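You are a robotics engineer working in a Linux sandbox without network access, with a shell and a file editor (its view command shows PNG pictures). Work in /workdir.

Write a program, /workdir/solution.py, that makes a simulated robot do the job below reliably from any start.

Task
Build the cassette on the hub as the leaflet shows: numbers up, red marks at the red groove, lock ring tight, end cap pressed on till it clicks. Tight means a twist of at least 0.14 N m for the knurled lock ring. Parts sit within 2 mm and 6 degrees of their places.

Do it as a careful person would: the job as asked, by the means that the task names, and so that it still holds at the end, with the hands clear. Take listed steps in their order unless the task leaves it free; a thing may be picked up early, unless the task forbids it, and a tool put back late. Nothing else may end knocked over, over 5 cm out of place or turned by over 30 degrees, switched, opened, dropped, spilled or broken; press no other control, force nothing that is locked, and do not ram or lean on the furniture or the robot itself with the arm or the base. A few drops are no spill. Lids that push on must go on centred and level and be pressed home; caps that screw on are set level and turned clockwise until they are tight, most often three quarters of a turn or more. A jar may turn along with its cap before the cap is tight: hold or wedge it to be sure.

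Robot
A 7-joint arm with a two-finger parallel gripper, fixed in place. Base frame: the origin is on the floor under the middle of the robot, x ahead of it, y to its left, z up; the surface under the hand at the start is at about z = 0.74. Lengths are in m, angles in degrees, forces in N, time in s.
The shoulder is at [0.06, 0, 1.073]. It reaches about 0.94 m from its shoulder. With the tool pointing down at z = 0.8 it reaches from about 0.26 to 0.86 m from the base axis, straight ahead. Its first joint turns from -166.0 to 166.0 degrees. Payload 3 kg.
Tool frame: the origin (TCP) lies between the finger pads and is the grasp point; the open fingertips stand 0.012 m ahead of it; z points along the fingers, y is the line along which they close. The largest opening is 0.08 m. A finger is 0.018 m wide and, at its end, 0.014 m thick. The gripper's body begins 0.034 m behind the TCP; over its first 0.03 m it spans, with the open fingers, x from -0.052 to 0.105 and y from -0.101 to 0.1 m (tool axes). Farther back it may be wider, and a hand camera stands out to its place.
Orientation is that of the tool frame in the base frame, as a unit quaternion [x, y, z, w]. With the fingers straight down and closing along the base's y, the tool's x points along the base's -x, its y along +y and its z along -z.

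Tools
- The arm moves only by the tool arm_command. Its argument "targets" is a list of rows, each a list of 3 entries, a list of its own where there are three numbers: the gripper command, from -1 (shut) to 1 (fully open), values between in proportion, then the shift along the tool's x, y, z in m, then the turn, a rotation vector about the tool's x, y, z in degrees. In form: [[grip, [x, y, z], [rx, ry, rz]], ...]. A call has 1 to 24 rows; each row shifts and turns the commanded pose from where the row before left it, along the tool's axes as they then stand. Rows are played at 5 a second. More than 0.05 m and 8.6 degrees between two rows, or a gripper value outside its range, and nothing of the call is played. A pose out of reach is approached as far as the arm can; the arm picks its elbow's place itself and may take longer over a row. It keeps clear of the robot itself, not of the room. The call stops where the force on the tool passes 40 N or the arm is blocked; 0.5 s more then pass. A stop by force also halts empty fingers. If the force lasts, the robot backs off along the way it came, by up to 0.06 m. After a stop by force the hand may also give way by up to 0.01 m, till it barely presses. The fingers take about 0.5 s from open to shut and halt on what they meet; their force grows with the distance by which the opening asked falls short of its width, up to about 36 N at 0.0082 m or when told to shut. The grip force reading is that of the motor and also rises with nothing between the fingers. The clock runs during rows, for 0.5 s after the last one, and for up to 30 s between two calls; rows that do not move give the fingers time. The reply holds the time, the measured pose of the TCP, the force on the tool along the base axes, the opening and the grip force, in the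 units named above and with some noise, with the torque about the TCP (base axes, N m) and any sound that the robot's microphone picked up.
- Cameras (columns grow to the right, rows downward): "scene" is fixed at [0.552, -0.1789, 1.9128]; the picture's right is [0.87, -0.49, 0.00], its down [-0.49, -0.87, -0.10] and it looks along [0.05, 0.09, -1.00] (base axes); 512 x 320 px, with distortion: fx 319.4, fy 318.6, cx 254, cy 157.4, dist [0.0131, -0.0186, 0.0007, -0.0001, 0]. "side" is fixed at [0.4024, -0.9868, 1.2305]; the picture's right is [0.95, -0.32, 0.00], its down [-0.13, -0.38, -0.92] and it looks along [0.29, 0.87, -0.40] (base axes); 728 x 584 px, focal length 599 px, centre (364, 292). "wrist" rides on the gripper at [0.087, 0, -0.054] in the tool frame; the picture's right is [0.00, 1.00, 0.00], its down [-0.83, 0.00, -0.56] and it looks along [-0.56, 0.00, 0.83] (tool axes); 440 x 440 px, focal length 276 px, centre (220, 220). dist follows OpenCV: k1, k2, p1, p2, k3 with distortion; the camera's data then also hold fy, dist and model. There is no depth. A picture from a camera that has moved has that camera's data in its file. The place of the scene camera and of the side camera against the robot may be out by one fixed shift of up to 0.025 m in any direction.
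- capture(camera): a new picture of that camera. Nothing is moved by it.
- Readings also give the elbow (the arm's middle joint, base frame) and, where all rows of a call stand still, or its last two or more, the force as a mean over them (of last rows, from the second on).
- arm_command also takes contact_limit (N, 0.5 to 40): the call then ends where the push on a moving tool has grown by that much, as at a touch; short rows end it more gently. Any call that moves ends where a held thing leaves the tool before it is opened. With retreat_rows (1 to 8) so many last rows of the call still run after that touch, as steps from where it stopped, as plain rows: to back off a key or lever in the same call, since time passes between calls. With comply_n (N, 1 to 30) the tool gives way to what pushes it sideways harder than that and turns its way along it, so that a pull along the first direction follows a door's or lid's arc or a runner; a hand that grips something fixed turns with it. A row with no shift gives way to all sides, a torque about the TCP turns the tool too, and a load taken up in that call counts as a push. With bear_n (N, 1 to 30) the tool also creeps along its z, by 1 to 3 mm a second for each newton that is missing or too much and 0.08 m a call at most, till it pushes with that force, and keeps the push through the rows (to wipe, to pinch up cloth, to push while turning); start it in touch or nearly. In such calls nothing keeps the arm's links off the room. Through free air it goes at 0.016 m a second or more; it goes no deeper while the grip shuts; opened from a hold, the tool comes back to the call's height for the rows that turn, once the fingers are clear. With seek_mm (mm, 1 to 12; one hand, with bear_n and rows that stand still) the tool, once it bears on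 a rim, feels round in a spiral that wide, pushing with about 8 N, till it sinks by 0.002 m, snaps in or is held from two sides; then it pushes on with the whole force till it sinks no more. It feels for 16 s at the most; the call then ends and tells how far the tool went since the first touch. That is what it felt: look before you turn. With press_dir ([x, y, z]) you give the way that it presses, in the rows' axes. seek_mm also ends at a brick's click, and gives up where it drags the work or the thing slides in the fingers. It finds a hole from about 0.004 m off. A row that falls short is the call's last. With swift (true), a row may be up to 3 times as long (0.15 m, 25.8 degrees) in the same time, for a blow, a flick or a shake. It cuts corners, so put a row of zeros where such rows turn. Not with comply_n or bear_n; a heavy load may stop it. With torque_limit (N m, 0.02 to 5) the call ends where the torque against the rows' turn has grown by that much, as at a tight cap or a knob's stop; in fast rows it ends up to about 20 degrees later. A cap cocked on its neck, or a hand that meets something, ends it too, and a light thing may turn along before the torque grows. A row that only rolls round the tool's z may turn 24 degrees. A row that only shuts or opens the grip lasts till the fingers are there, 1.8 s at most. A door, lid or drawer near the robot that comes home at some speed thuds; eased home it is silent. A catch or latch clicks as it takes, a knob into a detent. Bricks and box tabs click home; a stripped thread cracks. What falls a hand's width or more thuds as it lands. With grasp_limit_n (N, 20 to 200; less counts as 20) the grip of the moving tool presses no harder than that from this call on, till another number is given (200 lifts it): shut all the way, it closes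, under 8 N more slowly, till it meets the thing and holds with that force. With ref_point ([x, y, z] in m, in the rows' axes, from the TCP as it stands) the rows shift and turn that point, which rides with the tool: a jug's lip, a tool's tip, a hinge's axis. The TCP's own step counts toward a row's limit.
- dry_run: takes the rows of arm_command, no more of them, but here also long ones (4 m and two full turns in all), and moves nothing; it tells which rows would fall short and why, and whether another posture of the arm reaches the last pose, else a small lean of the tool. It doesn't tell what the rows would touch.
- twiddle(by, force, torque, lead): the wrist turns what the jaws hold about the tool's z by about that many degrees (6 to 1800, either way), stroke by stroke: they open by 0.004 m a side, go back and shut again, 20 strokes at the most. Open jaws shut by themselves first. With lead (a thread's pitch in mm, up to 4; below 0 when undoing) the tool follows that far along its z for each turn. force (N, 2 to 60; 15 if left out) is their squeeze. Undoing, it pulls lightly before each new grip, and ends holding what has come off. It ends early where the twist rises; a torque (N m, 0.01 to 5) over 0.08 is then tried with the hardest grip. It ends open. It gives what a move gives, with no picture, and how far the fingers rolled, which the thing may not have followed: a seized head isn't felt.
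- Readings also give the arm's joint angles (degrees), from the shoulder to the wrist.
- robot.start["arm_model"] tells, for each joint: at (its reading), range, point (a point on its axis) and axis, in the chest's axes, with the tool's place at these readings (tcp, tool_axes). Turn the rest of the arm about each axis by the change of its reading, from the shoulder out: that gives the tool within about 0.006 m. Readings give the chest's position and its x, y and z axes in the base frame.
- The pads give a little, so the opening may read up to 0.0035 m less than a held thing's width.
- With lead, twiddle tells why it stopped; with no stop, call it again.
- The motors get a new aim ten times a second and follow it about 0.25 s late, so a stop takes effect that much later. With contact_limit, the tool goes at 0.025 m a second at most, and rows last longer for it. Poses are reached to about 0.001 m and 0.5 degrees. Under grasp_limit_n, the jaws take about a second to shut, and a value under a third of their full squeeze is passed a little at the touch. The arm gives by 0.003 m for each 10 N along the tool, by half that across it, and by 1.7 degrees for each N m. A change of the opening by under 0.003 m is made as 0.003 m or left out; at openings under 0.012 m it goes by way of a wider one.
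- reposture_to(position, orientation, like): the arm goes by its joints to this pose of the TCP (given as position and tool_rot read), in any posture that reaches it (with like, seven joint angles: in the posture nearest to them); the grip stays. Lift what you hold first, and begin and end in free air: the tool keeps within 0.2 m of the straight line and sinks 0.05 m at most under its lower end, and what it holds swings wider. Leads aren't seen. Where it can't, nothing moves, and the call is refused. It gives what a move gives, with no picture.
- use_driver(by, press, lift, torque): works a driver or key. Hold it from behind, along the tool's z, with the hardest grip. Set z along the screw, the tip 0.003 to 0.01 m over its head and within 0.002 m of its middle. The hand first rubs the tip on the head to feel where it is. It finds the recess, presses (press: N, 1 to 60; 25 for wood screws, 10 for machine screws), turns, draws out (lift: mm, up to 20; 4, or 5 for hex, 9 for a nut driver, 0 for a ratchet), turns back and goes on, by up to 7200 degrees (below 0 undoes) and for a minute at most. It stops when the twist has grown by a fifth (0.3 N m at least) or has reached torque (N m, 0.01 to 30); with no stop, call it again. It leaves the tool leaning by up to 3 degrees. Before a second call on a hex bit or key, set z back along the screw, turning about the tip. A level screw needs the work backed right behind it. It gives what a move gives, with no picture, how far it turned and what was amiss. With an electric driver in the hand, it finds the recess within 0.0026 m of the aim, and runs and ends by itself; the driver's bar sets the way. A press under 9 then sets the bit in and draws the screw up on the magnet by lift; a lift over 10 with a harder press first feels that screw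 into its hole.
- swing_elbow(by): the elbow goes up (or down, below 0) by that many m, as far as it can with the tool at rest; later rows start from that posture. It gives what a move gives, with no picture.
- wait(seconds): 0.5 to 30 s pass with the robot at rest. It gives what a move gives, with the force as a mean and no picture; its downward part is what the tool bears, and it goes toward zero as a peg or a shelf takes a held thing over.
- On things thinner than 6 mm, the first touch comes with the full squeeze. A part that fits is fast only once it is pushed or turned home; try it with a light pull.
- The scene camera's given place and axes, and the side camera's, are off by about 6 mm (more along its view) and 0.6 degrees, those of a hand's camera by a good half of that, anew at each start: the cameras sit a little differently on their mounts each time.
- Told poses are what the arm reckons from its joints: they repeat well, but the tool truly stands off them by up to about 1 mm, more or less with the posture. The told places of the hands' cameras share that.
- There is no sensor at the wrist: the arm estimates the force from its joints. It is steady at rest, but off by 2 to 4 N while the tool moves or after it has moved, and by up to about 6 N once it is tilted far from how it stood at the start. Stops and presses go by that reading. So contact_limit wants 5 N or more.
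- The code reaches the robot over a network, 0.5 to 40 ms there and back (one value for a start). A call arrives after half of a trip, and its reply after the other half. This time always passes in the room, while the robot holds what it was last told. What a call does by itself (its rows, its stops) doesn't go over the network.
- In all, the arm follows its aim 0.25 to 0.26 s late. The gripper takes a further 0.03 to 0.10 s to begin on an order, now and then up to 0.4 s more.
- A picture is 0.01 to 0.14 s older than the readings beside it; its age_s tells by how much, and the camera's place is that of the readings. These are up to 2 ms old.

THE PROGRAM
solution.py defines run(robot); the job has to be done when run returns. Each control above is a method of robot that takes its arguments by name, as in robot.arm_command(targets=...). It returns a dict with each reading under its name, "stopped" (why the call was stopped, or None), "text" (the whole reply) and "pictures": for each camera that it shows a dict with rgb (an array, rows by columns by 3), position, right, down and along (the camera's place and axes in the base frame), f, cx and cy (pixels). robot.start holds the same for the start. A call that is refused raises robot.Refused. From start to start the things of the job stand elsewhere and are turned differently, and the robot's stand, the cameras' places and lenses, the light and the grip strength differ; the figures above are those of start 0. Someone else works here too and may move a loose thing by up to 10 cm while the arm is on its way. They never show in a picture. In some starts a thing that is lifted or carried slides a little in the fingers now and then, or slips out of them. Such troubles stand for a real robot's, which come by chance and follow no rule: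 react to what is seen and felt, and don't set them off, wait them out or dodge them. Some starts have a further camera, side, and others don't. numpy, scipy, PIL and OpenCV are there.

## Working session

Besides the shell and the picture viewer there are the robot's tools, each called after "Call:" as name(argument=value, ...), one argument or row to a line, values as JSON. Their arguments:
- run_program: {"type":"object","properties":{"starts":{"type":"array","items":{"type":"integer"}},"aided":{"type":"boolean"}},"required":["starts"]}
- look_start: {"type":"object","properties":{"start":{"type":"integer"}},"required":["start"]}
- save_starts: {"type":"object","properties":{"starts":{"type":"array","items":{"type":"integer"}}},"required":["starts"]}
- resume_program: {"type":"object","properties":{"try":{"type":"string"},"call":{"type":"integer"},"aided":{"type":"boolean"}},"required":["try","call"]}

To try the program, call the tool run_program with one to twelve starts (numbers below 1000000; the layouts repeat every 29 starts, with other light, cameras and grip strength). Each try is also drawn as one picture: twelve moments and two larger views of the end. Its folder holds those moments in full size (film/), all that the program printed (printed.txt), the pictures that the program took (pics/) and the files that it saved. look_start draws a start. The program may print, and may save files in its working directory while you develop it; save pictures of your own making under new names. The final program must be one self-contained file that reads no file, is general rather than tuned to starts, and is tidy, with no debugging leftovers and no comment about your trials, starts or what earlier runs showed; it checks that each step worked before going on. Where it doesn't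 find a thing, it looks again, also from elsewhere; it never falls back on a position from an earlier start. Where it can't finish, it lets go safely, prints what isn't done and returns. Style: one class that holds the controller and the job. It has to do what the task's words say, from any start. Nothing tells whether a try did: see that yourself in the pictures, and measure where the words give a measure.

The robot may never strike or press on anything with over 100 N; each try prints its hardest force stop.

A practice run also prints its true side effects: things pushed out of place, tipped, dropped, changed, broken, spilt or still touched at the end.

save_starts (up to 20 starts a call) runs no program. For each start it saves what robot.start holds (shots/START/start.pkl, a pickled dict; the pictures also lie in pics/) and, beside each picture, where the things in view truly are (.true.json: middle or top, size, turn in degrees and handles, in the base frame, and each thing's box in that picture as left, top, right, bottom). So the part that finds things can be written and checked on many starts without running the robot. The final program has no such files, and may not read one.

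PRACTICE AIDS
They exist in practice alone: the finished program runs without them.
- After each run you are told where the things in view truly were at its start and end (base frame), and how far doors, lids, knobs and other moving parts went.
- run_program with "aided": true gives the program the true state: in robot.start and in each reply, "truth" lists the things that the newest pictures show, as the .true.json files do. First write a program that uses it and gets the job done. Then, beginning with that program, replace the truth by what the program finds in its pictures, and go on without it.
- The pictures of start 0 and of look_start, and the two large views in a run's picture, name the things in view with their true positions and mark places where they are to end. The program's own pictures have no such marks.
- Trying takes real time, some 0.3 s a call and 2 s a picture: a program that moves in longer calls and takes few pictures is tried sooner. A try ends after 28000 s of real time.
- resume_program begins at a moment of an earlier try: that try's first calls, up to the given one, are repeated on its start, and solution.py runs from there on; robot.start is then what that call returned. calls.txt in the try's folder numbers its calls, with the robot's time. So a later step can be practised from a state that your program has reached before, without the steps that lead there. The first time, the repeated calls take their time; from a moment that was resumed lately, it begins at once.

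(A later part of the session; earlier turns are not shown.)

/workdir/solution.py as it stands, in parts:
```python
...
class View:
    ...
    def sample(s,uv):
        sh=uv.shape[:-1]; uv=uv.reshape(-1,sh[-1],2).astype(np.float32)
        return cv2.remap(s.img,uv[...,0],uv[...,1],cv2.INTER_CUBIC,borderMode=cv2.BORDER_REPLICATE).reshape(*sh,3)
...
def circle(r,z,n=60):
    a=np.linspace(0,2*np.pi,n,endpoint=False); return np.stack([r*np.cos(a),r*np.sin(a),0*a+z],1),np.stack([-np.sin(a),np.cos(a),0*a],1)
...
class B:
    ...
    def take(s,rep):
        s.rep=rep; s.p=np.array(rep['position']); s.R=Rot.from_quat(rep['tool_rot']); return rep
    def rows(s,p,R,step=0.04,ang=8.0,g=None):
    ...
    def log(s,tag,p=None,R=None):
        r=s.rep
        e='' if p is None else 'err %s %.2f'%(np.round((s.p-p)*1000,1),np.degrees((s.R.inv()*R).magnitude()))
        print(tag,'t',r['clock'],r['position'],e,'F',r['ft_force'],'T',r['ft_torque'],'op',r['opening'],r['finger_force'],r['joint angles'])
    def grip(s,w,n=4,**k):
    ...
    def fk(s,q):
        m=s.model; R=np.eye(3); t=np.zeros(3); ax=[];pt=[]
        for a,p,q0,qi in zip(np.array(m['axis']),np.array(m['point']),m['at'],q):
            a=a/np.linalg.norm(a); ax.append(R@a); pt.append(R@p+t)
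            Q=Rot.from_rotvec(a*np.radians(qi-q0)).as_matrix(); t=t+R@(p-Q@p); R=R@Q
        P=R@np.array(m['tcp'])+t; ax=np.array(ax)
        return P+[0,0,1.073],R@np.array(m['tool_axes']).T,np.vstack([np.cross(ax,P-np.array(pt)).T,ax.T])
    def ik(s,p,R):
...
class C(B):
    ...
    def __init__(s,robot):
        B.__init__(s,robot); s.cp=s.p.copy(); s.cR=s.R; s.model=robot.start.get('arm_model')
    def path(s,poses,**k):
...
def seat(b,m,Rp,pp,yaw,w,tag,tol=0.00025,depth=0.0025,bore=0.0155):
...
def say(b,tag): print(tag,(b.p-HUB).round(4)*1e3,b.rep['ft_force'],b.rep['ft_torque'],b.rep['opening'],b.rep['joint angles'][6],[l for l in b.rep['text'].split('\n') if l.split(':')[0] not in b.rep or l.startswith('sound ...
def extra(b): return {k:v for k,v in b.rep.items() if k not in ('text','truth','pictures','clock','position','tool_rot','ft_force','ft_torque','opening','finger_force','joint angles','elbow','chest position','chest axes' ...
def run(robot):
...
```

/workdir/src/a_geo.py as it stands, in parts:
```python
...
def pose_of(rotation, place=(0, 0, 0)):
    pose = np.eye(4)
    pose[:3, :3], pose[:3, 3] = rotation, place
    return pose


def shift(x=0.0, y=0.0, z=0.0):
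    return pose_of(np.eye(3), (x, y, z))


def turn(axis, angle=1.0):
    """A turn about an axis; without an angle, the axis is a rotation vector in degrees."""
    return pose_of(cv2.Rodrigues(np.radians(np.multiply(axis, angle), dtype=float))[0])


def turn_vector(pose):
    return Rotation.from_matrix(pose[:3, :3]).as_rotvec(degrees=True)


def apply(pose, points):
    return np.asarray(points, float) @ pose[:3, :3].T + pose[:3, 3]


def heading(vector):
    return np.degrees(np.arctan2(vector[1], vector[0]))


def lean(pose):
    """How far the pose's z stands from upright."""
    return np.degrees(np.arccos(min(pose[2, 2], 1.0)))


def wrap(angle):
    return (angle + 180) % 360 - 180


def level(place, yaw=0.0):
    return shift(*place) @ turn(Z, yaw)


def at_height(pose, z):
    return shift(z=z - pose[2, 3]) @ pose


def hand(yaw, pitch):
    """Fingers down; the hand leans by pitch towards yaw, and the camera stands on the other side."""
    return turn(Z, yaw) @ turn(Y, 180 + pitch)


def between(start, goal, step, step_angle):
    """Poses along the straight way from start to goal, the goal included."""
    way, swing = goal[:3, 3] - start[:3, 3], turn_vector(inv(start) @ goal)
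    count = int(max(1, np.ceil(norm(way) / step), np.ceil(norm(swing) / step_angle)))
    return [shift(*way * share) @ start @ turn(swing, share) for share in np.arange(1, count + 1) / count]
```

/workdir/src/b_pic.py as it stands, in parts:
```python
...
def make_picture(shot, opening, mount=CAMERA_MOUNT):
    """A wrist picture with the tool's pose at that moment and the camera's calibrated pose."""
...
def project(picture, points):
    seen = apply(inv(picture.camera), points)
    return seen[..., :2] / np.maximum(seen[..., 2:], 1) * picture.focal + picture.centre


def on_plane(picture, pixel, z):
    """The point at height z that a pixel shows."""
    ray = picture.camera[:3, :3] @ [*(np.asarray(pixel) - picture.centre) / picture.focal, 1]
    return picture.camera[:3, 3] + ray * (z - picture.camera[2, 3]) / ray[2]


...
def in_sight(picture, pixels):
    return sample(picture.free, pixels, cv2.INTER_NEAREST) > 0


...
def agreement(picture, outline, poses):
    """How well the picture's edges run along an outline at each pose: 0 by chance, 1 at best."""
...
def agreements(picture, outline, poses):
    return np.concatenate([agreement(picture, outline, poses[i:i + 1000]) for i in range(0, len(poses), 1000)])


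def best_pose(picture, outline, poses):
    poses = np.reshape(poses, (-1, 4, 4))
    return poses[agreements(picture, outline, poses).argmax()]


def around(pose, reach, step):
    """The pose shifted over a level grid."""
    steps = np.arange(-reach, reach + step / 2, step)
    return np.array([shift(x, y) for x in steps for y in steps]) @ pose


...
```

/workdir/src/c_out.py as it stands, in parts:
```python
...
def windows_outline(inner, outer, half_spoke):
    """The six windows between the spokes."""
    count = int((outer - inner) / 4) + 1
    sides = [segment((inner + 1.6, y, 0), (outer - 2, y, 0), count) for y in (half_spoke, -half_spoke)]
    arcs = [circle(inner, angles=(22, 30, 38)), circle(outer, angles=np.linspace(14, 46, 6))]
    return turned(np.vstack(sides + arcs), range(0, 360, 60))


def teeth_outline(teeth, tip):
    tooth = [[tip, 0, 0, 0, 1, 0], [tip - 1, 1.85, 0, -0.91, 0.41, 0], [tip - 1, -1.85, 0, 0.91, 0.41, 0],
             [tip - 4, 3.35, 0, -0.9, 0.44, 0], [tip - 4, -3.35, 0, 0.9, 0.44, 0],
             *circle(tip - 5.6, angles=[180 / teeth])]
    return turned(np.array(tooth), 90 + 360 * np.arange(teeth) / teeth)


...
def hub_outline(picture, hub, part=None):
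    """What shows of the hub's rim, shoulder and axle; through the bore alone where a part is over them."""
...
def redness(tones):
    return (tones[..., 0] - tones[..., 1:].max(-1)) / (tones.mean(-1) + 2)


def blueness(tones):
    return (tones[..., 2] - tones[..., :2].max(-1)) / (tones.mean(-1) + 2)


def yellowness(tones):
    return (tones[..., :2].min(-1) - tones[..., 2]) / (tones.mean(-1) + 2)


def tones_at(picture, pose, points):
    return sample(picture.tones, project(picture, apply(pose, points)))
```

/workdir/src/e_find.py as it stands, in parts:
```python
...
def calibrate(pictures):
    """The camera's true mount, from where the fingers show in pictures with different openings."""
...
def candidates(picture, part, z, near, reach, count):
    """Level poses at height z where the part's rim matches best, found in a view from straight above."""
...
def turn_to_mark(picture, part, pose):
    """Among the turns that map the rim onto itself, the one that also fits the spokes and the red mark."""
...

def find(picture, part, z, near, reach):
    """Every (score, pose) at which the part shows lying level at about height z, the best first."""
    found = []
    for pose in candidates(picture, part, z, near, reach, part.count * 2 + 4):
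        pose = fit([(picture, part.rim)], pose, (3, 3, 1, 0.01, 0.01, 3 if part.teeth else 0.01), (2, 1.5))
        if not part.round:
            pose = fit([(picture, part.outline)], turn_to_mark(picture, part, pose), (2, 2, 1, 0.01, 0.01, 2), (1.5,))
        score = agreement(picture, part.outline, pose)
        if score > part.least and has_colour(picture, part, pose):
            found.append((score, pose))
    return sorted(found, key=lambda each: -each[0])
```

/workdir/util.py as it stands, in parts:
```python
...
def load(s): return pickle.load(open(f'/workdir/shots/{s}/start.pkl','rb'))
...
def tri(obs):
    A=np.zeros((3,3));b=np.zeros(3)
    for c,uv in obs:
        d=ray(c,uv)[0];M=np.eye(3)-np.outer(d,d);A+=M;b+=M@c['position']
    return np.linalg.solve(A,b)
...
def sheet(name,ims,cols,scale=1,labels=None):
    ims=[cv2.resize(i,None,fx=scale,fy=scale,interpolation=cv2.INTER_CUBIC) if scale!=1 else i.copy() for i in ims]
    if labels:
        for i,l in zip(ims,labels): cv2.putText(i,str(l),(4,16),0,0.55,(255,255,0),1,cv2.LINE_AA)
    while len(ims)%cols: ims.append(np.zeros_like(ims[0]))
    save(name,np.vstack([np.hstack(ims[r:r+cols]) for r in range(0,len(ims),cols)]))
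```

View /workdir/tmp/aft.png

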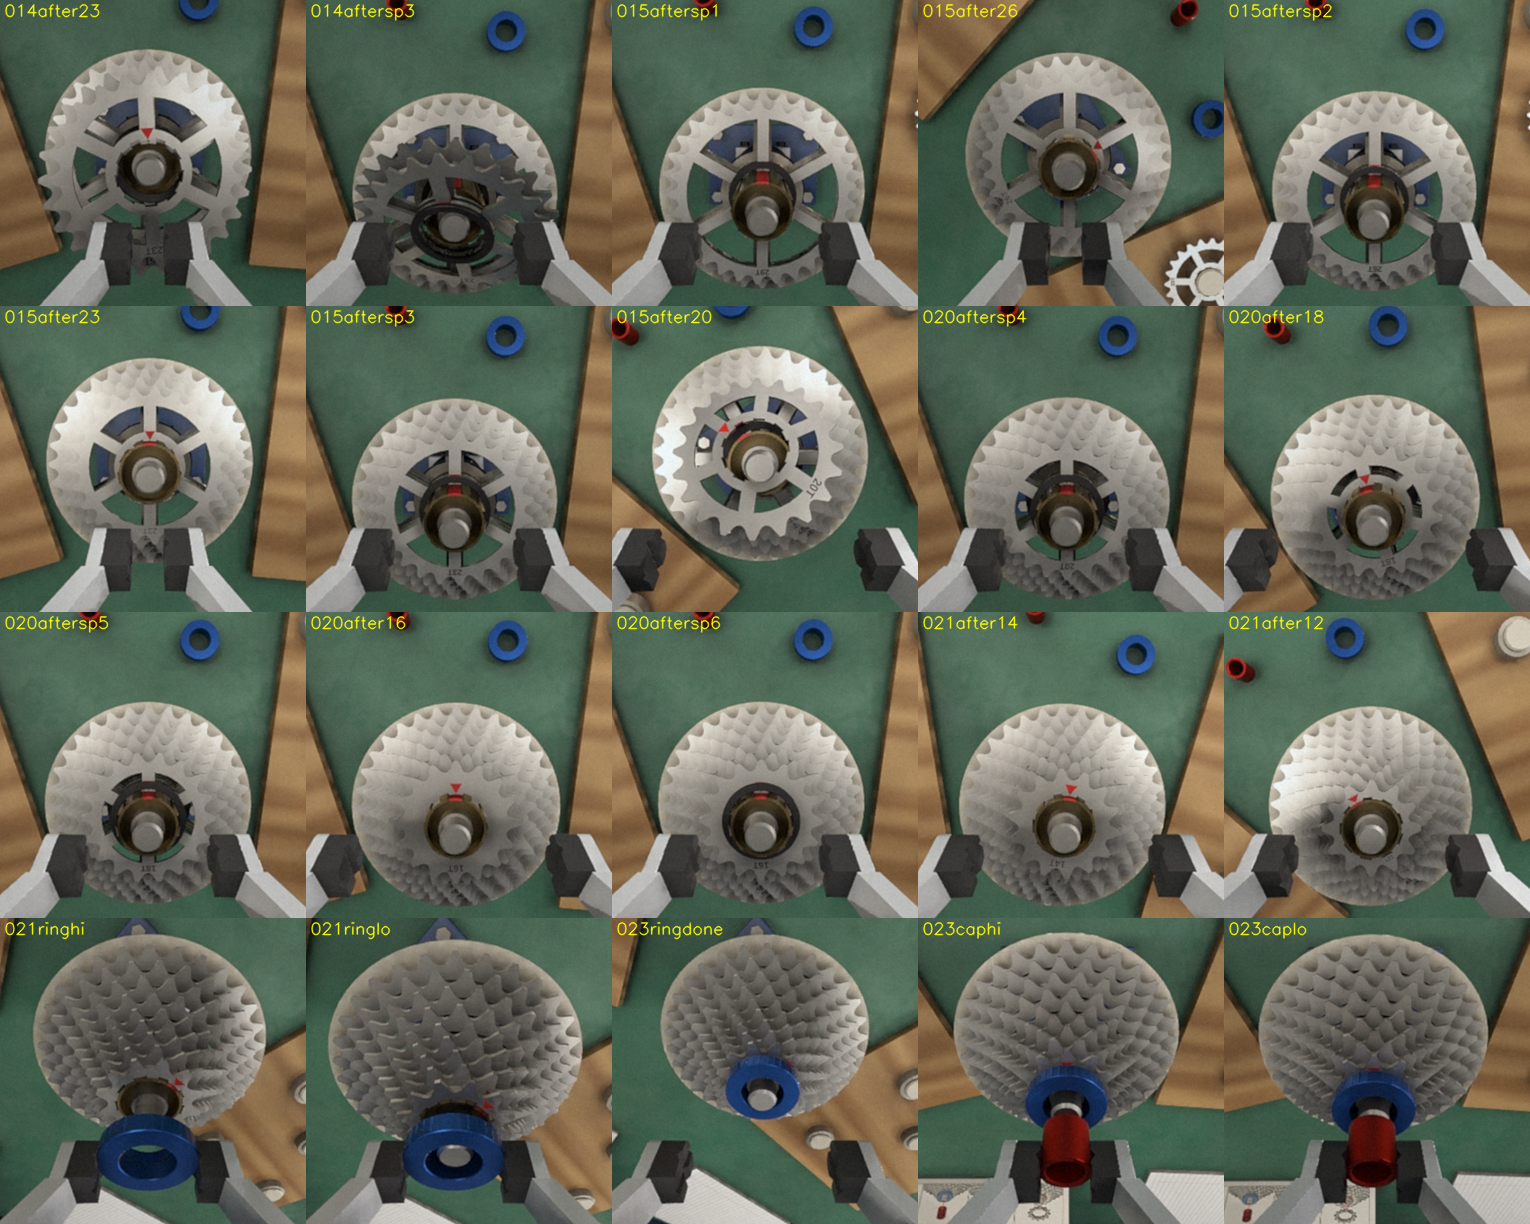

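```bash
cd /workdir && cat > tv3.py <<'E'
from tv1 import *
CAL=np.array([2.15,-2.6,0.8,-0.46,0.2,-0.1]); M0=CAMERA_MOUNT@shift(*CAL[:3])@turn(CAL[3:])
HUB=level((600.7,-100.2,889.5),180); PT={p.name:p for p in parts}
def pic(f):
    d=pickle.load(open(f,'rb')); return make_picture(d['pictures']['wrist'],d['pose']['opening']*1e3,M0)
if __name__=='__main__':
  for f in sorted(glob.glob('runs/01[45]_start0/*after*.pkl')+glob.glob('runs/02[01]_start0/*after*.pkl')):
    n=f.split('after')[1][:-4]; part=PT['sp' if n[0]=='s' else n if n=='guard' else n+'T']; p=pic(f)
    hub=fit([(p,hub_outline(p,HUB))],best_pose(p,hub_outline(p,HUB),around(HUB,2,0.3)),(2,2,3,.01,.01,.01),(1.5,1))
    h2=at_height(hub,889.5)
    zs=np.arange(-42,6,0.5); sc=np.array([agreements(p,part.outline,around(h2@shift(z=z),0.6,0.3)).max() for z in zs]); k=sc.argmax()
    x=fit([(p,part.outline)],best_pose(p,part.outline,around(h2@shift(z=zs[k]),0.6,0.3)),(1,1,2,.3,.3,1 if not part.round else .01),(1.5,1)); r=inv(h2)@x
    print(f[5:8],n.ljust(5),'hub',(hub[:3,3]-HUB[:3,3]).round(2),'best z',zs[k],sc[k].round(2),'other',sc[abs(zs-zs[k])>3].max().round(2),zs[abs(zs-zs[k])>3][sc[abs(zs-zs[k])>3].argmax()],'fit',r[:3,3].round(1),turn_vector(r).round(1),agreement(p,part.outline,x).round(2))
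E
python3 tv3.py
```

```text
014 guard hub [-0.16  0.06  0.54] best z -38.5 0.94 other 0.66 -42.0 fit [ -0.4   0.4 -38.9] [-0.   0.1  0. ] 0.94
014 shim  hub [-0.23 -0.09 -0.3 ] best z -14.0 0.5 other 0.48 -10.5 fit [  0.6   0.4 -13.6] [ 0.  0. -0.] 0.49
014 32    hub [-0.23 -0.51  0.03] best z -34.5 0.57 other 0.43 -38.0 fit [  0.3   0.1 -34.1] [-0.1 -0.2  0.2] 0.57
014 sp0   hub [-0.21 -0.13 -0.32] best z -14.5 0.45 other 0.44 -11.0 fit [ -0.9   0.5 -16.4] [ 0. -0. -0.] 0.44
014 29    hub [-0.65 -0.04 -0.21] best z -31.0 0.53 other 0.43 -34.5 fit [  0.   -0.  -30.2] [-0.  -0.1  0. ] 0.52
014 sp1   hub [-0.34 -0.23  0.59] best z -12.5 0.6 other 0.58 -9.0 fit [  1.    0.2 -12.3] [ 0.  0. -0.] 0.61
014 26    hub [ 0.06 -0.57  1.09] best z -2.0 0.28 other 0.25 1.5 fit [-0.9 -0.5 -1.1] [ 0.1 -0.  -0.1] 0.3
014 sp2   hub [-0.46 -0.26 -0.43] best z 5.5 0.55 other 0.46 -15.0 fit [-0.8 -0.5  6.1] [ 0. -0. -0.] 0.6
014 23    hub [-0.38 -0.16  1.92] best z 5.0 0.23 other 0.21 1.5 fit [-0.5  0.2  6.1] [-0.  -0.   0.7] 0.24
014 sp3   hub [-0.33 -0.18  0.14] best z -7.0 0.33 other 0.31 4.0 fit [-0.7  0.4 -7.5] [-0. -0. -0.] 0.33
015 sp1   hub [-0.58  0.08 -0.13] best z -25.5 0.47 other 0.45 -22.0 fit [  0.3   0.1 -26.5] [ 0.  0. -0.] 0.45
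015 26    hub [-0.34 -0.34  0.04] best z -26.0 0.55 other 0.44 -29.5 fit [  0.2  -0.  -25.4] [-0.1 -0.1  0. ] 0.55
015 sp2   hub [-0.23 -0.36  0.2 ] best z -16.5 0.52 other 0.49 -13.0 fit [  0.2  -0.  -17.4] [-0.  0.  0.] 0.52
015 23    hub [-0.32 -0.26  0.06] best z -22.0 0.56 other 0.48 -25.5 fit [  0.1   0.  -21.5] [ 0.   0.1 -0.1] 0.55
015 sp3   hub [-0.18 -0.14  0.27] best z -15.5 0.55 other 0.51 -19.0 fit [  0.4  -0.1 -16.7] [-0.  0.  0.] 0.54
015 20    hub [-0.4  -0.17  0.21] best z 1.5 0.1 other 0.09 -16.0 fit [ 1.  -0.8  1.7] [ 0.   0.  -0.4] 0.11
020 sp4   hub [-0.18 -0.13 -0.04] best z -13.0 0.55 other 0.48 -16.5 fit [  0.8  -0.  -13. ] [ 0.  0. -0.] 0.54
020 18    hub [-0.02 -0.22 -0.1 ] best z -13.5 0.64 other 0.47 -10.0 fit [ -0.2  -0.  -13.2] [ 0.  -0.   0.2] 0.64
020 sp5   hub [-0.47 -0.12  0.48] best z -11.0 0.59 other 0.54 -14.5 fit [ -0.1   0.  -10.7] [-0.  0.  0.] 0.59
020 16    hub [-0.33 -0.13  0.03] best z -10.5 0.5 other 0.34 -7.0 fit [-0.5  0.  -9.8] [-0.  -0.  -0.1] 0.49
020 sp6   hub [-0.14 -0.16  0.5 ] best z -6.5 0.76 other 0.74 -10.0 fit [ 0.4 -0.1 -6. ] [-0.  0.  0.] 0.76
021 14    hub [-0.09 -0.21 -0.24] best z -6.5 0.58 other 0.44 -3.0 fit [-0.3  0.1 -5.9] [-0.  0.  0.] 0.58
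021 12    hub [ 0.08 -0.3   0.6 ] best z -1.5 0.67 other 0.51 2.0 fit [-0.5 -0.  -1.4] [-0.  -0.   0.1] 0.66
```

```bash
cd /workdir && cat > src/d_parts.py <<'E'


# ---------------------------------------------------------------- the parts

TABLE = 740.0           # nominal heights; every one is measured again before it is used
ON_PEG = TABLE + 26
HUB_RIM = TABLE + 149.5
LOW_CORNER = np.array([-9.0, 0, 12])  # of a fingertip, when the hand leans


def leaning_grips(angles, reach, depth, pitch=30):
    """Tool poses in a part's frame that dip only the fingertips' corners under its top face.

    Held so, a part can be set on the hub with the fingers clear of the stack, and the camera looks down its bore.
    """
    return [turn(Z, a) @ shift(reach, 0, -depth) @ hand(0, pitch) @ shift(*-LOW_CORNER) for a in angles]


def side_grips(depth, pitches):
    """Tool poses in a round part's frame with the pads' ends on both sides of it."""
    return [shift(z=-depth) @ hand(a, pitch) @ shift(z=-8.5) for pitch in pitches for a in range(0, 360, 15)]


def make_part(name, radius, rim, **traits):
    """width: what the jaws read when they hold it; opening, squeeze: what is asked of them before and then."""
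    usual = dict(outline=rim, teeth=0, round=False, count=1, thickness=1.8, lies_at=ON_PEG, pinched=False,
                 band=radius - 2, colour=lambda band, beside: True, least=0.45)
    part = Record(name=name, radius=radius, rim=rim, **{**usual, **traits})
    part.squeeze = traits.get('squeeze', max(part.width - 7, 0))
    return part


def sprocket(teeth, **traits):
    tip = 6.35 / np.sin(np.pi / teeth) + 2.1
    rim = teeth_outline(teeth, tip)
    outline = np.vstack([rim, windows_outline(21.9, tip - 11.8, 3.8)]) if teeth >= 18 else rim
    return make_part(f'{teeth}T sprocket', tip, rim, outline=outline, teeth=teeth, **traits)


def spoked(teeth, reach, depth=3.5, pitch=30, opening=13, **traits):
    grips = leaning_grips(range(0, 360, 60), reach, depth, pitch)
    return sprocket(teeth, grips=grips, pinched=True, width=6, opening=opening, **traits)


def round_part(name, outer, inner, **traits):
    return make_part(name, outer, np.vstack([circle(outer), circle(inner)]), round=True, band=(outer + inner) / 2,
                     least=0.6, **traits)


GUARD = make_part('spoke guard', 70.5, circle(70.5, 0, 60), pinched=True, width=10.6, opening=19, squeeze=0,
                  outline=np.vstack([circle(70.5, 0, 60), windows_outline(28.3, 51.3, 6.2)]),
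                  grips=leaning_grips(range(0, 360, 60), 40, 3.5))
SHIM = round_part('gold shim', 21.5, 17.8, width=41.8, opening=52, grips=leaning_grips(range(0, 360, 20), 3, 5.5),
                  colour=lambda band, beside: yellowness(band) > 0.14 and redness(band) < 0.25)
SPACER = round_part('spacer', 21.5, 17.8, width=41.2, opening=52, grips=SHIM.grips, count=7, thickness=2.25,
                    colour=lambda band, beside: band.mean() < 0.75 * beside and np.ptp(band) < 0.28 * band.mean())
SPROCKETS = [spoked(32, 29.5), spoked(29, 29.5), spoked(26, 29.5), spoked(23, 28.8),
             spoked(20, 24.3, depth=3, pitch=32, opening=10, squeeze=3),
             sprocket(18, grips=leaning_grips(range(15, 360, 30), 5, 9), width=73.6, opening=80),
             sprocket(16, grips=leaning_grips(range(10, 360, 20), 4, 7), width=66.2, opening=78),
             sprocket(14, grips=leaning_grips(range(10, 360, 20), 3, 6), width=58.1, opening=70),
             sprocket(12, grips=leaning_grips(range(10, 360, 20), 2.5, 5), width=50.4, opening=62,
                      thickness=4.1, lies_at=ON_PEG + 2.3)]
LOCK_RING = round_part('lock ring', 19.8, 10.95, width=37.1, opening=50, thickness=13.6, lies_at=TABLE + 13.6,
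                       grips=side_grips(3.5, [0]), slanted=side_grips(3.5, [0, -10, -20, 15, 30]),
                       colour=lambda band, beside: blueness(band) > 0.12)
END_CAP = round_part('end cap', 10.2, 7.2, width=19.2, opening=34, thickness=21, lies_at=TABLE + 21,
                     grips=side_grips(6.5, [0]), slanted=side_grips(5, [0, -10, -20, 15, 30]),
                     colour=lambda band, beside: redness(band) > 0.18)
HUB = make_part('hub', 16.2, np.vstack([circle(16.15), circle(14.65), circle(9.05)]), round=True, count=8, width=0)


def leaflet():
    """The parts in their order, each with the height of its top face over the hub's rim."""
    steps, top = [(GUARD, -38.8), (SHIM, -35.8)], -35.8
    stack = [part for each in SPROCKETS[:-2] for part in (each, SPACER)] + SPROCKETS[-2:]
    for part in stack:
        top += part.thickness
        steps.append((part, top))
    return steps + [(LOCK_RING, 9.3), (END_CAP, 23.2)]
E
python3 - <<'E'
s=open('/workdir/src/e_find.py').read()
i=s.index('def find(')
s=s[:i]+'''def has_colour(picture, part, pose):
    if part is HUB:
        return np.mean(blueness(tones_at(picture, pose, circle(42, TABLE + 8 - HUB_RIM)[:, :3])) > 0.04) > 0.45
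    band, inside, outside = (np.median(tones_at(picture, pose, circle(radius)[:, :3]), 0)
                             for radius in (part.band, part.band - 7, part.radius + 4))
    return part.colour(band, max(inside.mean(), outside.mean()))


def find(picture, part, z, near, reach):
    """Every sighting of the part lying level at about height z, within reach of a place; the best first."""
    found = []
    for pose in candidates(picture, part, z, near, reach, part.count * 2 + 4):
        pose = fit([(picture, part.rim)], pose, (3, 3, 1, 0.01, 0.01, 3 if part.teeth else 0.01), (2, 1.5))
        if not part.round:
            pose = fit([(picture, part.outline)], turn_to_mark(picture, part, pose), (2, 2, 1, 0.01, 0.01, 2), (1.5,))
        score = agreement(picture, part.outline, pose)
        if score > part.least and has_colour(picture, part, pose):
            found.append(Record(part=part, pose=pose, score=score, picture=picture))
    return sorted(found, key=lambda seen: -seen.score)


def sort_out(sightings):
    """Gives each place to the part that matches it best, the best first."""
    kept = []
    for seen in sorted(sightings, key=lambda seen: -seen.score - 0.3 * (not seen.part.round)):
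        if all(norm(seen.pose[:2, 3] - other.pose[:2, 3]) > 22 for other in kept):
            kept.append(seen)
    return kept


def groove_angle(picture, hub):
    """The heading of the red groove on the side of the splined body that faces the camera, and how red it is."""
    angles = heading(picture.camera[:3, 3] - hub[:3, 3]) + np.arange(-70, 70.1, 0.5)
    wall = np.array([circle(16.3, z, angles=angles)[:, :3] for z in np.arange(-30, -4)]) + hub[:3, 3]
    red = np.median(redness(sample(picture.tones, project(picture, wall))), 0)
    groove = (red > (red.max() + np.median(red)) / 2) & (abs(angles - angles[red.argmax()]) < 30)
    return angles[groove].mean(), red.max() - np.median(red)


def hue_of(tones):
    return tones / (tones.mean(-1, keepdims=True) + 1e-3)


def bare(picture, points, table_hue):
    """Which of the points show as bare table."""
    pixels = project(picture, points)
    return (norm(hue_of(sample(picture.tones, pixels)) - table_hue, axis=-1) < 0.11) & in_sight(picture, pixels)
'''
open('/workdir/src/e_find.py','w').write(s)
E
cat > src/f_arm.py <<'E'


# ---------------------------------------------------------------- the arm's reach and the hand's bulk

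def box(xs, ys, zs):
    axes = [np.linspace(low, high, int((high - low) / 14) + 2) for low, high in (xs, ys, zs)]
    return np.stack(np.meshgrid(*axes), -1).reshape(-1, 3)


HAND_BODY = np.vstack([box((-22, 22), (-102, 102), (-65, -34)), box((-32, 32), (-102, 102), (-100, -65)),
                       box((-52, -30), (-25, 25), (-85, -45)), box((30, 80), (-6, 6), (-90, -75)),
                       apply(CAMERA_MOUNT, box((-13, 13), (-13, 13), (-28, -2))),
                       *[circle(radius, z)[:, :3] for radius, z in ((50, -100), (90, -115), (90, -150), (70, -200))]])
HUB_BULK = [(40, -115), (28, -38), (18, 0), (11, 24)]  # cylinders: radius, and top over the rim


def clearance(tool, opening, hub, bulk):
    """The least gap between the hand and the hub with what is on it, or the tops of the pegs."""
    fingers = np.vstack([(block + Y * opening / 2) * [1, side, 1] for block in FINGER_BLOCKS for side in (1, -1)])
    points = apply(inv(hub) @ tool, np.vstack([HAND_BODY, fingers]))
    out = norm(points[:, :2], axis=1)
    gaps = [np.maximum(out - radius, points[:, 2] - top).min() for radius, top in bulk]
    return min(*gaps, 4 * (apply(tool, HAND_BODY)[:, 2].min() - ON_PEG - 3))


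def forward(arm, joints):
    """The tool's pose at these joint angles, and its Jacobian (metres and radians)."""
    pose, axes, points = np.eye(4), [], []
    for axis, point, change in zip(arm.axes, arm.points, joints - arm.at):
        axes.append(pose[:3, :3] @ axis)
        points.append(apply(pose, point))
        joint = turn(axis, change)
        joint[:3, 3] = point - joint[:3, :3] @ point
        pose = pose @ joint
    tool = pose @ arm.tool
    return tool, np.vstack([np.cross(axes, (tool[:3, 3] - points) / 1000).T, np.transpose(axes)])


def posture(arm, tool):
    """(strain, joint angles) of the easiest elbow-up posture for a tool pose; the strain is infinite out of reach."""
    azimuth = heading(tool[:3, 3] - arm.points[0])
    roll = azimuth - heading(-tool[:3, 0])
    low, high = arm.range.T
    best = np.inf, None
    for twist, bend in ((0, 50), (0, -20), (70, 25), (-70, 25)):
        joints = np.array([azimuth, 30, 0, 105, twist, bend, roll - 0.8 * twist])
        for _ in range(30):
            now, jacobian = forward(arm, joints)
            error = np.r_[(tool - now)[:3, 3] / 1000, np.radians(turn_vector(tool @ inv(now)))]
            if norm(error) < 3e-4:
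                break
            jacobian[:, 2] = 0
            step = np.degrees(jacobian.T @ np.linalg.solve(jacobian @ jacobian.T + 1e-4 * np.eye(6), error))
            joints = joints + step * min(1, 20 / abs(step).max())
        else:
            continue
        joints = wrap(joints - (low + high) / 2) + (low + high) / 2
        room = np.minimum(joints - low, high - joints)
        room[3] = min(room[3], joints[3] - 25)
        strain = (np.maximum(0, 1 - np.r_[room / 30, abs(joints[5]) / 25]) ** 2).sum() + 0.2 * (joints[4] / 90) ** 2
        if room.min() > 3 and strain < best[0]:
            best = strain, joints
    return best
E
cat > src/g_job.py <<'E'


# ---------------------------------------------------------------- the controller and the job

TRAVEL = HUB_RIM + 90   # height of the fingers on the way between places

# Rounds of views over the table: azimuth, distance from the shoulder, the hand's yaw against the azimuth, its pitch.
SURVEYS = [[(azimuth, 570, 0, 18) for azimuth in (28, -8, -42)],
           [(azimuth, 640, 180, 30) for azimuth in (-40, -8, 24)],
           [(azimuth, 480, 0, 25) for azimuth in (50, 12, -26, -62)]]


class CassetteBuilder:
    """Drives the arm through the leaflet's steps and checks each of them in the wrist camera."""

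    def __init__(self, robot):
        self.robot = robot
        start, model = robot.start, robot.start['arm_model']
        chest = pose_of(np.transpose(start['chest axes']), 1000 * np.array(start['chest position']))
        self.arm = Record(at=np.array(model['at']), range=np.array(model['range']),
                          axes=[chest[:3, :3] @ axis / norm(axis) for axis in model['axis']],
                          points=apply(chest, 1000 * np.array(model['point'])),
                          tool=chest @ pose_of(np.transpose(model['tool_axes']), 1000 * np.array(model['tcp'])))
        self.read(start)
        self.aim = self.tool        # the commanded pose, from which rows count
        self.asked = 80.0           # the commanded opening
        self.mount = CAMERA_MOUNT
        self.steps = leaflet()
        self.done = 0
        self.rounds = 0
        self.sightings = []
        self.hub = self.table_hue = None

    # ------------------------------------------------------------ controller

    def read(self, reply):
        self.reply = reply
        self.tool = pose_of(Rotation.from_quat(reply['tool_rot']).as_matrix(), 1000 * np.array(reply['position']))
        self.opening = 1000 * reply['opening']

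    def play(self, rows, **limits):
        grip = float(np.clip(self.asked / 40 - 1, -1, 1))
        self.read(self.robot.arm_command(targets=[[grip, *row] for row in rows], **limits))
        if self.reply['stopped']:
            self.aim = self.tool
            print('    STOP', self.reply['stopped'], self.tool[:3, 3].round(1), self.reply['ft_force'])  #D
        if self.reply.get('heard'): print('    HEARD', self.reply['heard'])  #D
        return not self.reply['stopped']

    def move(self, *goals, step=40.0, step_angle=8.0, **limits):
        """Goes straight from goal to goal; tells whether it got there without a stop."""
        rows, aims = [], [self.aim]
        for goal in goals:
            for pose in between(aims[-1], goal, step, step_angle):
                change = inv(aims[-1]) @ pose
                way, swing = change[:3, 3].round(1), turn_vector(change).round(1)
                rows.append([(way / 1000).tolist(), swing.tolist()])
                aims.append(aims[-1] @ shift(*way) @ turn(swing))
        self.aim = aims[-1]
        return all(self.play(rows[i:i + 24], **limits) for i in range(0, len(rows), 24))

    def rise(self, by, **how):
        return self.move(shift(z=by) @ self.aim, **how)

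    def jaws(self, opening):
        self.asked = opening
        self.play([[[0, 0, 0], [0, 0, 0]]] * 3)

    def travel(self, goal):
        """Goes up to the travelling height and over to the goal, or to above it; tells whether it got there."""
        if self.aim[2, 3] < TRAVEL - 5 and not self.move(at_height(self.aim, TRAVEL), step=25):
            return False
        goal = at_height(goal, max(goal[2, 3], TRAVEL))
        joints = posture(self.arm, goal)[1]
        if joints is None:
            print('    no posture')  #D
            return False
        try:
            self.read(self.robot.reposture_to(position=(goal[:3, 3] / 1000).tolist(), like=joints.tolist(),
                                              orientation=Rotation.from_matrix(goal[:3, :3]).as_quat().tolist()))
        except self.robot.Refused as e:
            print('    REFUSED', e, joints.round())  #D
            return False
        if self.reply['stopped']: print('    STOP travel', self.reply['stopped'], self.tool[:3, 3].round(1))  #D
        self.aim = self.tool if self.reply['stopped'] else goal
        return not self.reply['stopped']

    def shoot(self):
        return self.robot.capture(camera='wrist')['pictures']['wrist'], self.opening

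    def look(self):
        return make_picture(*self.shoot(), self.mount)

    def view_of(self, place, distance, yaw, pitch):
        """The tool pose that has the place in the middle of the picture."""
        return shift(*place) @ pose_of((hand(yaw, pitch) @ self.mount)[:3, :3]) @ shift(z=-distance) @ inv(self.mount)

    def strain(self, tool):
        return posture(self.arm, tool)[0]

    def holds(self, part):
        return abs(self.opening - part.width) < 2.5

    # ------------------------------------------------------------ finding things

    def tour(self):
        """Shots of the table from the next round of viewpoints."""
        self.jaws(80)
        shots = []
        for azimuth, out, yaw, pitch in SURVEYS[self.rounds % len(SURVEYS)]:
            place = self.arm.points[0] * [1, 1, 0] + apply(turn(Z, azimuth), (out, 0, ON_PEG))
            if self.travel(self.view_of(place, 420, azimuth + yaw, pitch)):
                shots.append(self.shoot())
        self.rounds += 1
        return shots

    def wanted(self):
        return list({part.name: part for part, _ in self.steps[self.done:]}.values())

    def take_stock(self, pictures):
        """Notes where the parts that are still wanted show."""
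        self.sightings = sort_out([seen for picture in pictures for part in self.wanted()
                                   for seen in find(picture, part, part.lies_at,
                                                    on_plane(picture, picture.centre, ON_PEG), 360)
                                   if norm(seen.pose[:2, 3] - self.hub[:2, 3]) > 40])
        print('  stock', [(s.part.name[:3], *s.pose[:2, 3].round().astype(int).tolist(), round(float(s.score), 2)) for s in self.sightings])  #D

    def survey(self):
        self.take_stock([make_picture(*shot, self.mount) for shot in self.tour()])

    def get_bearings(self):
        """Calibrates the camera on the fingers, then finds the hub and the parts."""
        shots = []
        for _ in SURVEYS:
            shots += self.tour()
            narrow = []
            for opening in (45, 12):
                self.jaws(opening)
                narrow.append(self.shoot())
            self.mount, match = calibrate([make_picture(*shot) for shot in shots[-3:] + narrow])
            print('cal', (inv(CAMERA_MOUNT) @ self.mount)[:3, 3].round(2), turn_vector(inv(CAMERA_MOUNT) @ self.mount).round(2), round(match, 2))  #D
            pictures = [make_picture(*shot, self.mount) for shot in shots]
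            hubs = sort_out([seen for picture in pictures
                             for seen in find(picture, HUB, HUB_RIM, on_plane(picture, picture.centre, HUB_RIM), 240)])
            if match > 0.6 and any(self.measure_hub(seen.pose) for seen in hubs[:2]):
                self.table_hue = np.median([hue_of(picture.tones[:300]) for picture in pictures], (0, 1, 2))
                return self.take_stock(pictures)
        raise RuntimeError('the hub was not found')

    def hub_view(self, hub, side):
        """A close picture of the hub's top from one side, and the hub's pose in it."""
        tool = self.view_of(hub[:3, 3], 140, heading(hub[:3, 3] - self.arm.points[0]), 25)
        tool = shift(*apply(turn(Z, side), (45, 0, 0))) @ tool
        if not (self.move(tool) if norm((tool - self.aim)[:2, 3]) < 100 and self.aim[2, 3] < TRAVEL
                else self.travel(tool) and self.move(tool)):
            raise RuntimeError('the arm cannot look at the hub')
        picture = self.look()
        return picture, self.hub_in(picture, hub, reach=6)

    def measure_hub(self, hub):
        """Sets the hub's pose from views all round it and one that faces its groove."""
        self.jaws(80)
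        views = [self.hub_view(hub, side) for side in (60, 180, 300)]
        groove, _ = max((groove_angle(*view) for view in views), key=lambda found: found[1])
        views.append(self.hub_view(views[-1][1], groove))
        hub = level(np.mean([pose[:3, 3] for _, pose in views], 0))
        outlines = [(picture, hub_outline(picture, hub)) for picture, _ in views]
        hub = fit(outlines, hub, (3, 3, 3, 0.01, 0.01, 0.01), (2, 1.5, 1))
        groove, red = groove_angle(views[-1][0], self.hub_in(views[-1][0], hub))
        self.hub = level(hub[:3, 3], groove)
        print('hub', hub[:3, 3].round(2), 'groove %.1f red %.2f' % (groove % 360, red), [round(float(agreement(*view, hub)), 2) for view in outlines])  #D
        return red > 0.1 and np.mean([agreement(*view, hub) for view in outlines]) > 0.5

    @staticmethod
    def hub_in(picture, hub, part=None, reach=1.8):
        """The hub as this picture places it: the arm's own errors differ a little from posture to posture."""
        hub = best_pose(picture, hub_outline(picture, hub, part), around(hub, reach, 0.3))
        return fit([(picture, hub_outline(picture, hub, part))], hub, (2, 2, 0.05, 0.01, 0.01, 0.01), (1.5, 1, 1))

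    def locate(self, part):
        """Takes the best sighting of the part off the list; looks over the table again where there is none."""
        for _ in range(len(SURVEYS) + 1):
            for index, seen in enumerate(self.sightings):
                if seen.part is part:
                    return self.sightings.pop(index)
            self.survey()
        raise RuntimeError(f'the {part.name} was not found')

    # ------------------------------------------------------------ taking things

    def bulk(self, count):
        """The hub with so many parts on it, as cylinders."""
        return HUB_BULK + [(part.radius, top + 2) for part, top in self.steps[:count]]

    def choose_grip(self, seen, grips, count, elsewhere=()):
        """The grip that leaves the hand most room and the arm at ease, here and at the part's later poses."""
        part, best, least = seen.part, None, np.inf
        costs = []
        for grip in grips:
            tool = seen.pose @ grip
            room = clearance(tool, part.opening, self.hub, self.bulk(count))
            cost = 2 * max(0, 1 - room / 25) ** 2 if room > 3 else np.inf
            if part.lies_at < ON_PEG:
                prints = box((-12, 12), (part.width / 2 + 9, part.opening / 2 + 20), (12, 12))
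                prints = apply(tool, np.vstack([prints, prints * [1, -1, 1]])) * [1, 1, 0] + Z * (TABLE + 5)
                cost += 8 * (1 - bare(seen.picture, prints, self.table_hue).mean())
            costs.append(cost)
        for index in np.argsort(costs):
            cost, tool = costs[index], seen.pose @ grips[index]
            for pose in [tool, at_height(tool, TRAVEL)] + [other @ grips[index] for other in elsewhere]:
                cost += self.strain(pose) / 2 if cost < least - 0.01 else np.inf
            if cost < least:
                best, least = grips[index], cost
        if best is not None: print('  grip %s cost %.2f room %.0f yaw %.0f pitch %.0f' % (part.name, least, clearance(seen.pose @ best, part.opening, self.hub, self.bulk(count)), heading(-(seen.pose @ best)[:3, 0]), lean(best @ turn(X, 180))))  #D
        return best

    def home_in(self, seen, grip):
        """Brings the open fingers down to just over the part; gives its exact pose, or None if it is not there."""
        part, pose = seen.part, seen.pose
        if not (self.travel(pose @ grip) and self.move(shift(z=30) @ pose @ grip, step=30)):
            return None
        picture = self.look()
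        found = find(picture, part, pose[2, 3], pose[:3, 3], 15)
        if not found:
            print('    not at hover')  #D
            return None
        if part.round or part is GUARD:
            off = wrap(heading(found[0].pose[:3, 0]) - heading(pose[:3, 0]))
            found[0].pose = found[0].pose @ turn(Z, -off if part.round else -60 * round(off / 60))
        if abs(wrap(heading(found[0].pose[:3, 0]) - heading(pose[:3, 0]))) > 12:
            print('    mark differs')  #D
            self.sightings.insert(0, found[0])
            return None
        pose = fit([(picture, part.outline)], found[0].pose, (2, 2, 2, 0.01, 0.01, 0.01 if part.round else 2))
        dip = pose[2, 3] - apply(pose @ grip, [LOW_CORNER, LOW_CORNER * [-1, 1, 1]])[:, 2].min()
        self.move(shift(z=dip + 5) @ pose @ grip, step=15)
        picture = self.look()
        first = pose  #D
        pose = fit([(picture, part.outline)], pose, (2, 2, 1, 0.01, 0.01, 0.01 if part.round else 2))
        print('    hover', pose[:3, 3].round(1), 'd', (pose - seen.pose)[:3, 3].round(1), (pose - first)[:3, 3].round(1), 'sc %.2f %.2f' % (found[0].score, agreement(picture, part.outline, pose)))  #D
        return pose if agreement(picture, part.outline, pose) > part.least else None

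    def take(self, seen, grip):
        """Grips the part and lifts it; gives its pose in the tool's frame, or None."""
        part = seen.part
        self.jaws(part.opening)
        pose = self.home_in(seen, grip)
        if pose is None:
            return None
        self.move(pose @ grip, step=2, contact_limit=6)
        held = inv(self.tool) @ pose
        print('    down', (inv(pose @ grip) @ self.tool)[:3, 3].round(1), 'F', self.reply['ft_force'], end=' ')  #D
        self.jaws(part.squeeze)
        print('op %.1f' % self.opening)  #D
        if self.holds(part) and self.rise(8, step=2) and self.rise(35, step=15) and self.holds(part):
            held = self.in_hand(part, held, self.look())
            if held is not None:
                return held
        print('    take failed op %.1f' % self.opening)  #D
        self.jaws(part.opening)
        return None

    def in_hand(self, part, held, picture):
        """The held part's pose in the tool's frame as the picture shows it, or None."""
        play = (3, 3, 2, 0.01, 0.01, 0.01) if part.round else (3, 3, 3, 4, 4, 3)
        pose = fit([(picture, part.outline)], picture.tool @ held, play, (5, 4, 3, 2, 1.5))
        score = agreement(picture, part.outline, pose)
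        print('    held', (pose - picture.tool @ held)[:3, 3].round(1), turn_vector(pose @ inv(picture.tool @ held)).round(1), 'sc %.2f op %.1f' % (score, self.opening))  #D
        return inv(picture.tool) @ pose if score > 0.3 else None

    # ------------------------------------------------------------ making room

    def free_spot(self, seen, grip):
        """The nearest pose on bare table where the hand can take the part from above, past the finished stack."""
        spots = around(seen.pose, 200, 20)
        patch = np.vstack([circle(radius, TABLE - seen.pose[2, 3], 24)[:, :3] for radius in (5, 22, 38, 54)])
        for spot in sorted(spots, key=lambda spot: norm(spot - seen.pose)):
            points = apply(spot, patch)
            itself = norm(points[:, :2] - seen.pose[:2, 3], axis=1) < seen.part.radius + 12
            if (norm(spot[:2, 3] - self.hub[:2, 3]) > 160
                    and all(norm(spot[:2, 3] - other.pose[:2, 3]) > 75 for other in self.sightings)
                    and (bare(seen.picture, points, self.table_hue) | itself).all()
                    and self.strain(spot @ grip) + self.strain(at_height(spot @ grip, TRAVEL)) < 2):
                return spot
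        return None

    def overview(self, seen):
        """The part as it shows now from straight above, with the table round it; None if it is not near there."""
        place = seen.pose[:3, 3]
        self.jaws(80)
        if not self.travel(self.view_of(place, 330, heading(place - self.arm.points[0]), 20)):
            return None
        found = find(self.look(), seen.part, seen.part.lies_at, place, 130)
        return found[0] if found else None

    def make_room(self, part):
        """Moves the lock ring or end cap away from the hub, where the stack would keep the hand from it."""
        for _ in range(5):
            seen = self.overview(self.locate(part))
            if seen is None:
                continue
            if norm(seen.pose[:2, 3] - self.hub[:2, 3]) > 140:
                return self.sightings.insert(0, seen)
            grip = self.choose_grip(seen, part.slanted, self.done)
            spot = None if grip is None else self.free_spot(seen, grip)
            held = None if spot is None else self.take(seen, grip)
            if held is not None:
                print('    spot', spot[:3, 3].round())  #D
                goal = at_height(spot, part.lies_at) @ inv(held)
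                if self.travel(goal) and self.move(shift(z=8) @ goal, step=25):
                    self.move(shift(z=-0.5) @ goal, step=2, contact_limit=6)
                self.jaws(part.opening)
                seen.pose = spot
            self.sightings.insert(0, seen)
        raise RuntimeError(f'the {part.name} could not be moved clear of the hub')

    # ------------------------------------------------------------ the stack

    def best_turn(self, part, held):
        """How to turn the part on the hub: its mark to the groove, or else as suits the arm."""
        if part.teeth:
            return np.eye(4)
        turns = [turn(Z, angle) for angle in range(0, 360, 60 if part is GUARD else 30)]
        return min(turns, key=lambda each: self.strain(self.hub @ each @ inv(held)))

    def sight(self, part, held, hub):
        """The hub's pose and the held part's pose in the tool, both from one picture."""
        picture = self.look()
        held = self.in_hand(part, held, picture) if self.holds(part) else None
        if held is None:
            return hub, None
        hub = self.hub_in(picture, hub, picture.tool @ held)
        r = inv(hub) @ picture.tool @ held  #D
        print('    sight', r[:3, 3].round(1), turn_vector(r).round(1), 'hub', (hub - self.hub)[:2, 3].round(1), 'q %.2f' % agreement(picture, hub_outline(picture, hub, picture.tool @ held), hub), 'e', (self.tool - self.aim)[:3, 3].round(1), 'F', self.reply['ft_force'])  #D
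        return hub, held

    def thread_on(self, part, held):
        """Brings the held part down over the splines until they guide it; tells whether it is on them."""
        hub, twist = self.hub, self.best_turn(part, held)
        side = heading((twist @ inv(held))[:3, 1] if not part.pinched else -(twist @ inv(held))[:3, 0])

        def tool(height, off=0.0, tilt=0.0):
            return hub @ turn(Z, side) @ shift(off, 0, height) @ turn(Y, tilt) @ turn(Z, -side) @ twist @ inv(held)

        if not (self.travel(tool(0)) and self.move(tool(part.thickness + 24), step=20)):
            return False
        hub, held = self.sight(part, held, hub)
        extra = max(part.thickness - 1.8, 0) if part.teeth else 0
        for attempt in range(4):
            if held is None or not self.move(tool(extra + 6), step=5, contact_limit=12):
                return False
            hub, held = self.sight(part, held, hub)
            if held is None:
                return False
            if part is GUARD:
                self.move(tool(-33), step=5)
                hub, held = self.sight(part, held, hub)
                return held is not None and self.move(tool(-39), step=1)
            # The low side of the tilted bore dips outside the rim and is drawn against it; then the part is levelled.
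            dip = extra - 0.5 * attempt
            self.move(tool(extra + 5, 1.2, 5), tool(dip + 2.2, 1.2, 5), tool(dip + 2, -0.7, 5), tool(dip - 0.7, -0.6),
                      tool(1.3 if extra else -2.2, -0.2), step=1, step_angle=1.5)
            hub, held = self.sight(part, held, hub)
            if held is None:
                return False
            if (self.tool @ held)[2, 3] - hub[2, 3] < extra + 1 and self.tool[2, 3] - self.aim[2, 3] < 2:
                return True
            print('    BLOCKED')  #D
        return False

    def is_seated(self, part, top, twist=np.eye(4)):
        """Whether the part shows on the hub at the height of its seat."""
        picture = self.look()
        hub = self.hub_in(picture, self.hub) if top < 0 else self.hub
        outline = circle(part.radius, 0, 60) if part.round and top < 0 else part.outline
        tries = [around(hub @ shift(z=top) @ turn(Z, a), 1.2, 0.3) for a in (range(0, 60, 2) if part is GUARD else [0])]
        pose = fit([(picture, outline)], best_pose(picture, outline, tries),
                   (1.5, 1.5, 4, 0.5, 0.5, 0.01 if part.round else 2), (3, 2, 1.5))
        off, score = inv(hub @ shift(z=top)) @ pose, agreement(picture, outline, pose)
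        print('    seat', off[:3, 3].round(1), turn_vector(off).round(1), 'sc %.2f' % score, has_colour(picture, part, pose))  #D
        return score > 0.4 and abs(off[2, 3]) < (3 if part.round else 1.8) and norm(off[:2, 3]) < 2

    def stack(self, part, top):
        """Puts the guard, the shim, a spacer or a sprocket on the hub."""
        for _ in range(4):
            seen = self.locate(part)
            grip = self.choose_grip(seen, part.grips, self.done, [self.hub, self.hub] if part.teeth else [])
            held = None if grip is None else self.take(seen, grip)
            if held is None:
                continue
            on = self.thread_on(part, held)
            self.jaws(part.opening)
            self.move(at_height(self.aim, self.hub[2, 3] + 30), step=10)
            if self.is_seated(part, top):
                return
            break  #D
        raise RuntimeError(f'the {part.name} did not go on')

    # ------------------------------------------------------------ lock ring and end cap

    def bring_over(self, part):
        """Takes the lock ring or end cap from above and holds it over the axle; gives its tool pose for each height."""
        self.make_room(part)
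        seen = self.locate(part)
        grip = self.choose_grip(seen, part.grips, self.done)
        held = None if grip is None else self.take(seen, grip)
        if held is None:
            return None
        upright = at_height(self.hub, 0) @ turn(Z, -heading(self.hub[:3, 0])) @ hand(heading(self.hub[:3, 3] - self.arm.points[0]) + 45, 0)

        def tool(height):
            return shift(*hub[:3, 3] + Z * height - (upright @ held)[:3, 3]) @ upright

        hub = self.hub
        if not (self.travel(tool(0)) and self.move(tool(part.thickness + 38), step=20)):
            return None
        picture = self.look()
        held = self.in_hand(part, held, picture) if self.holds(part) else None
        if held is None:
            return None
        if part is LOCK_RING:
            hub = self.hub_in(picture, hub)
        else:
            top = shift(z=self.steps[self.done - 1][1])
            ring = best_pose(picture, LOCK_RING.outline, around(hub @ top, 1.8, 0.3))
            hub = fit([(picture, LOCK_RING.outline)], ring, (2, 2, 0.05, 0.01, 0.01, 0.01), (1.5, 1)) @ inv(top)
        print('    axis', (hub - self.hub)[:2, 3].round(1))  #D
        return tool

    def screw_on(self, part, top):
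        """Sets the lock ring level on its thread and turns it until it is tight."""
        for _ in range(3):
            tool = self.bring_over(part)
            if tool is None:
                continue
            self.move(tool(part.thickness + 4), step=5)
            self.move(tool(part.thickness), step=1, contact_limit=7)
            print('    ring at', (self.tool - tool(0))[:3, 3].round(1), self.reply['ft_force'])  #D
            for _ in range(12):
                self.read(self.robot.twiddle(by=360, lead=1.0, torque=0.25, force=20))
                self.aim, self.asked = self.tool, self.opening
                print('    tw', (self.tool - tool(0))[:3, 3].round(1), self.reply['stopped'], self.reply.get('fingers rolled'), self.reply.get('heard'))  #D
                if self.reply['stopped']:
                    break
            tight = 'torque asked' in (self.reply['stopped'] or '')
            self.jaws(60)
            self.rise(35, step=15)
            if self.is_seated(part, top) and tight:
                return
            break  #D
        raise RuntimeError('the lock ring is not tight')

    def press_on(self, part, top):
        """Presses the end cap on the axle until it clicks."""
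        for _ in range(3):
            tool = self.bring_over(part)
            if tool is None:
                continue
            self.move(tool(top + 15), step=5)
            clicked = False
            for height in np.arange(top + 13, top - 10, -1.5):
                moved = self.move(tool(height), step=1)
                clicked = clicked or bool(self.reply.get('heard'))
                if not moved or self.reply['ft_force'][2] > (20 if clicked else 32):
                    break
            print('    cap', (self.tool - tool(0))[:3, 3].round(1), round(height, 1), self.reply['ft_force'], clicked)  #D
            self.move(self.tool)
            self.jaws(part.opening + 10)
            self.rise(30, step=15)
            if self.is_seated(part, top) and clicked:
                return
            break  #D
        raise RuntimeError('the end cap did not click on')

    # ------------------------------------------------------------ the whole job

    def build(self):
        try:
            self.get_bearings()
            for part in (LOCK_RING, END_CAP):
                self.make_room(part)
            for part, top in self.steps:
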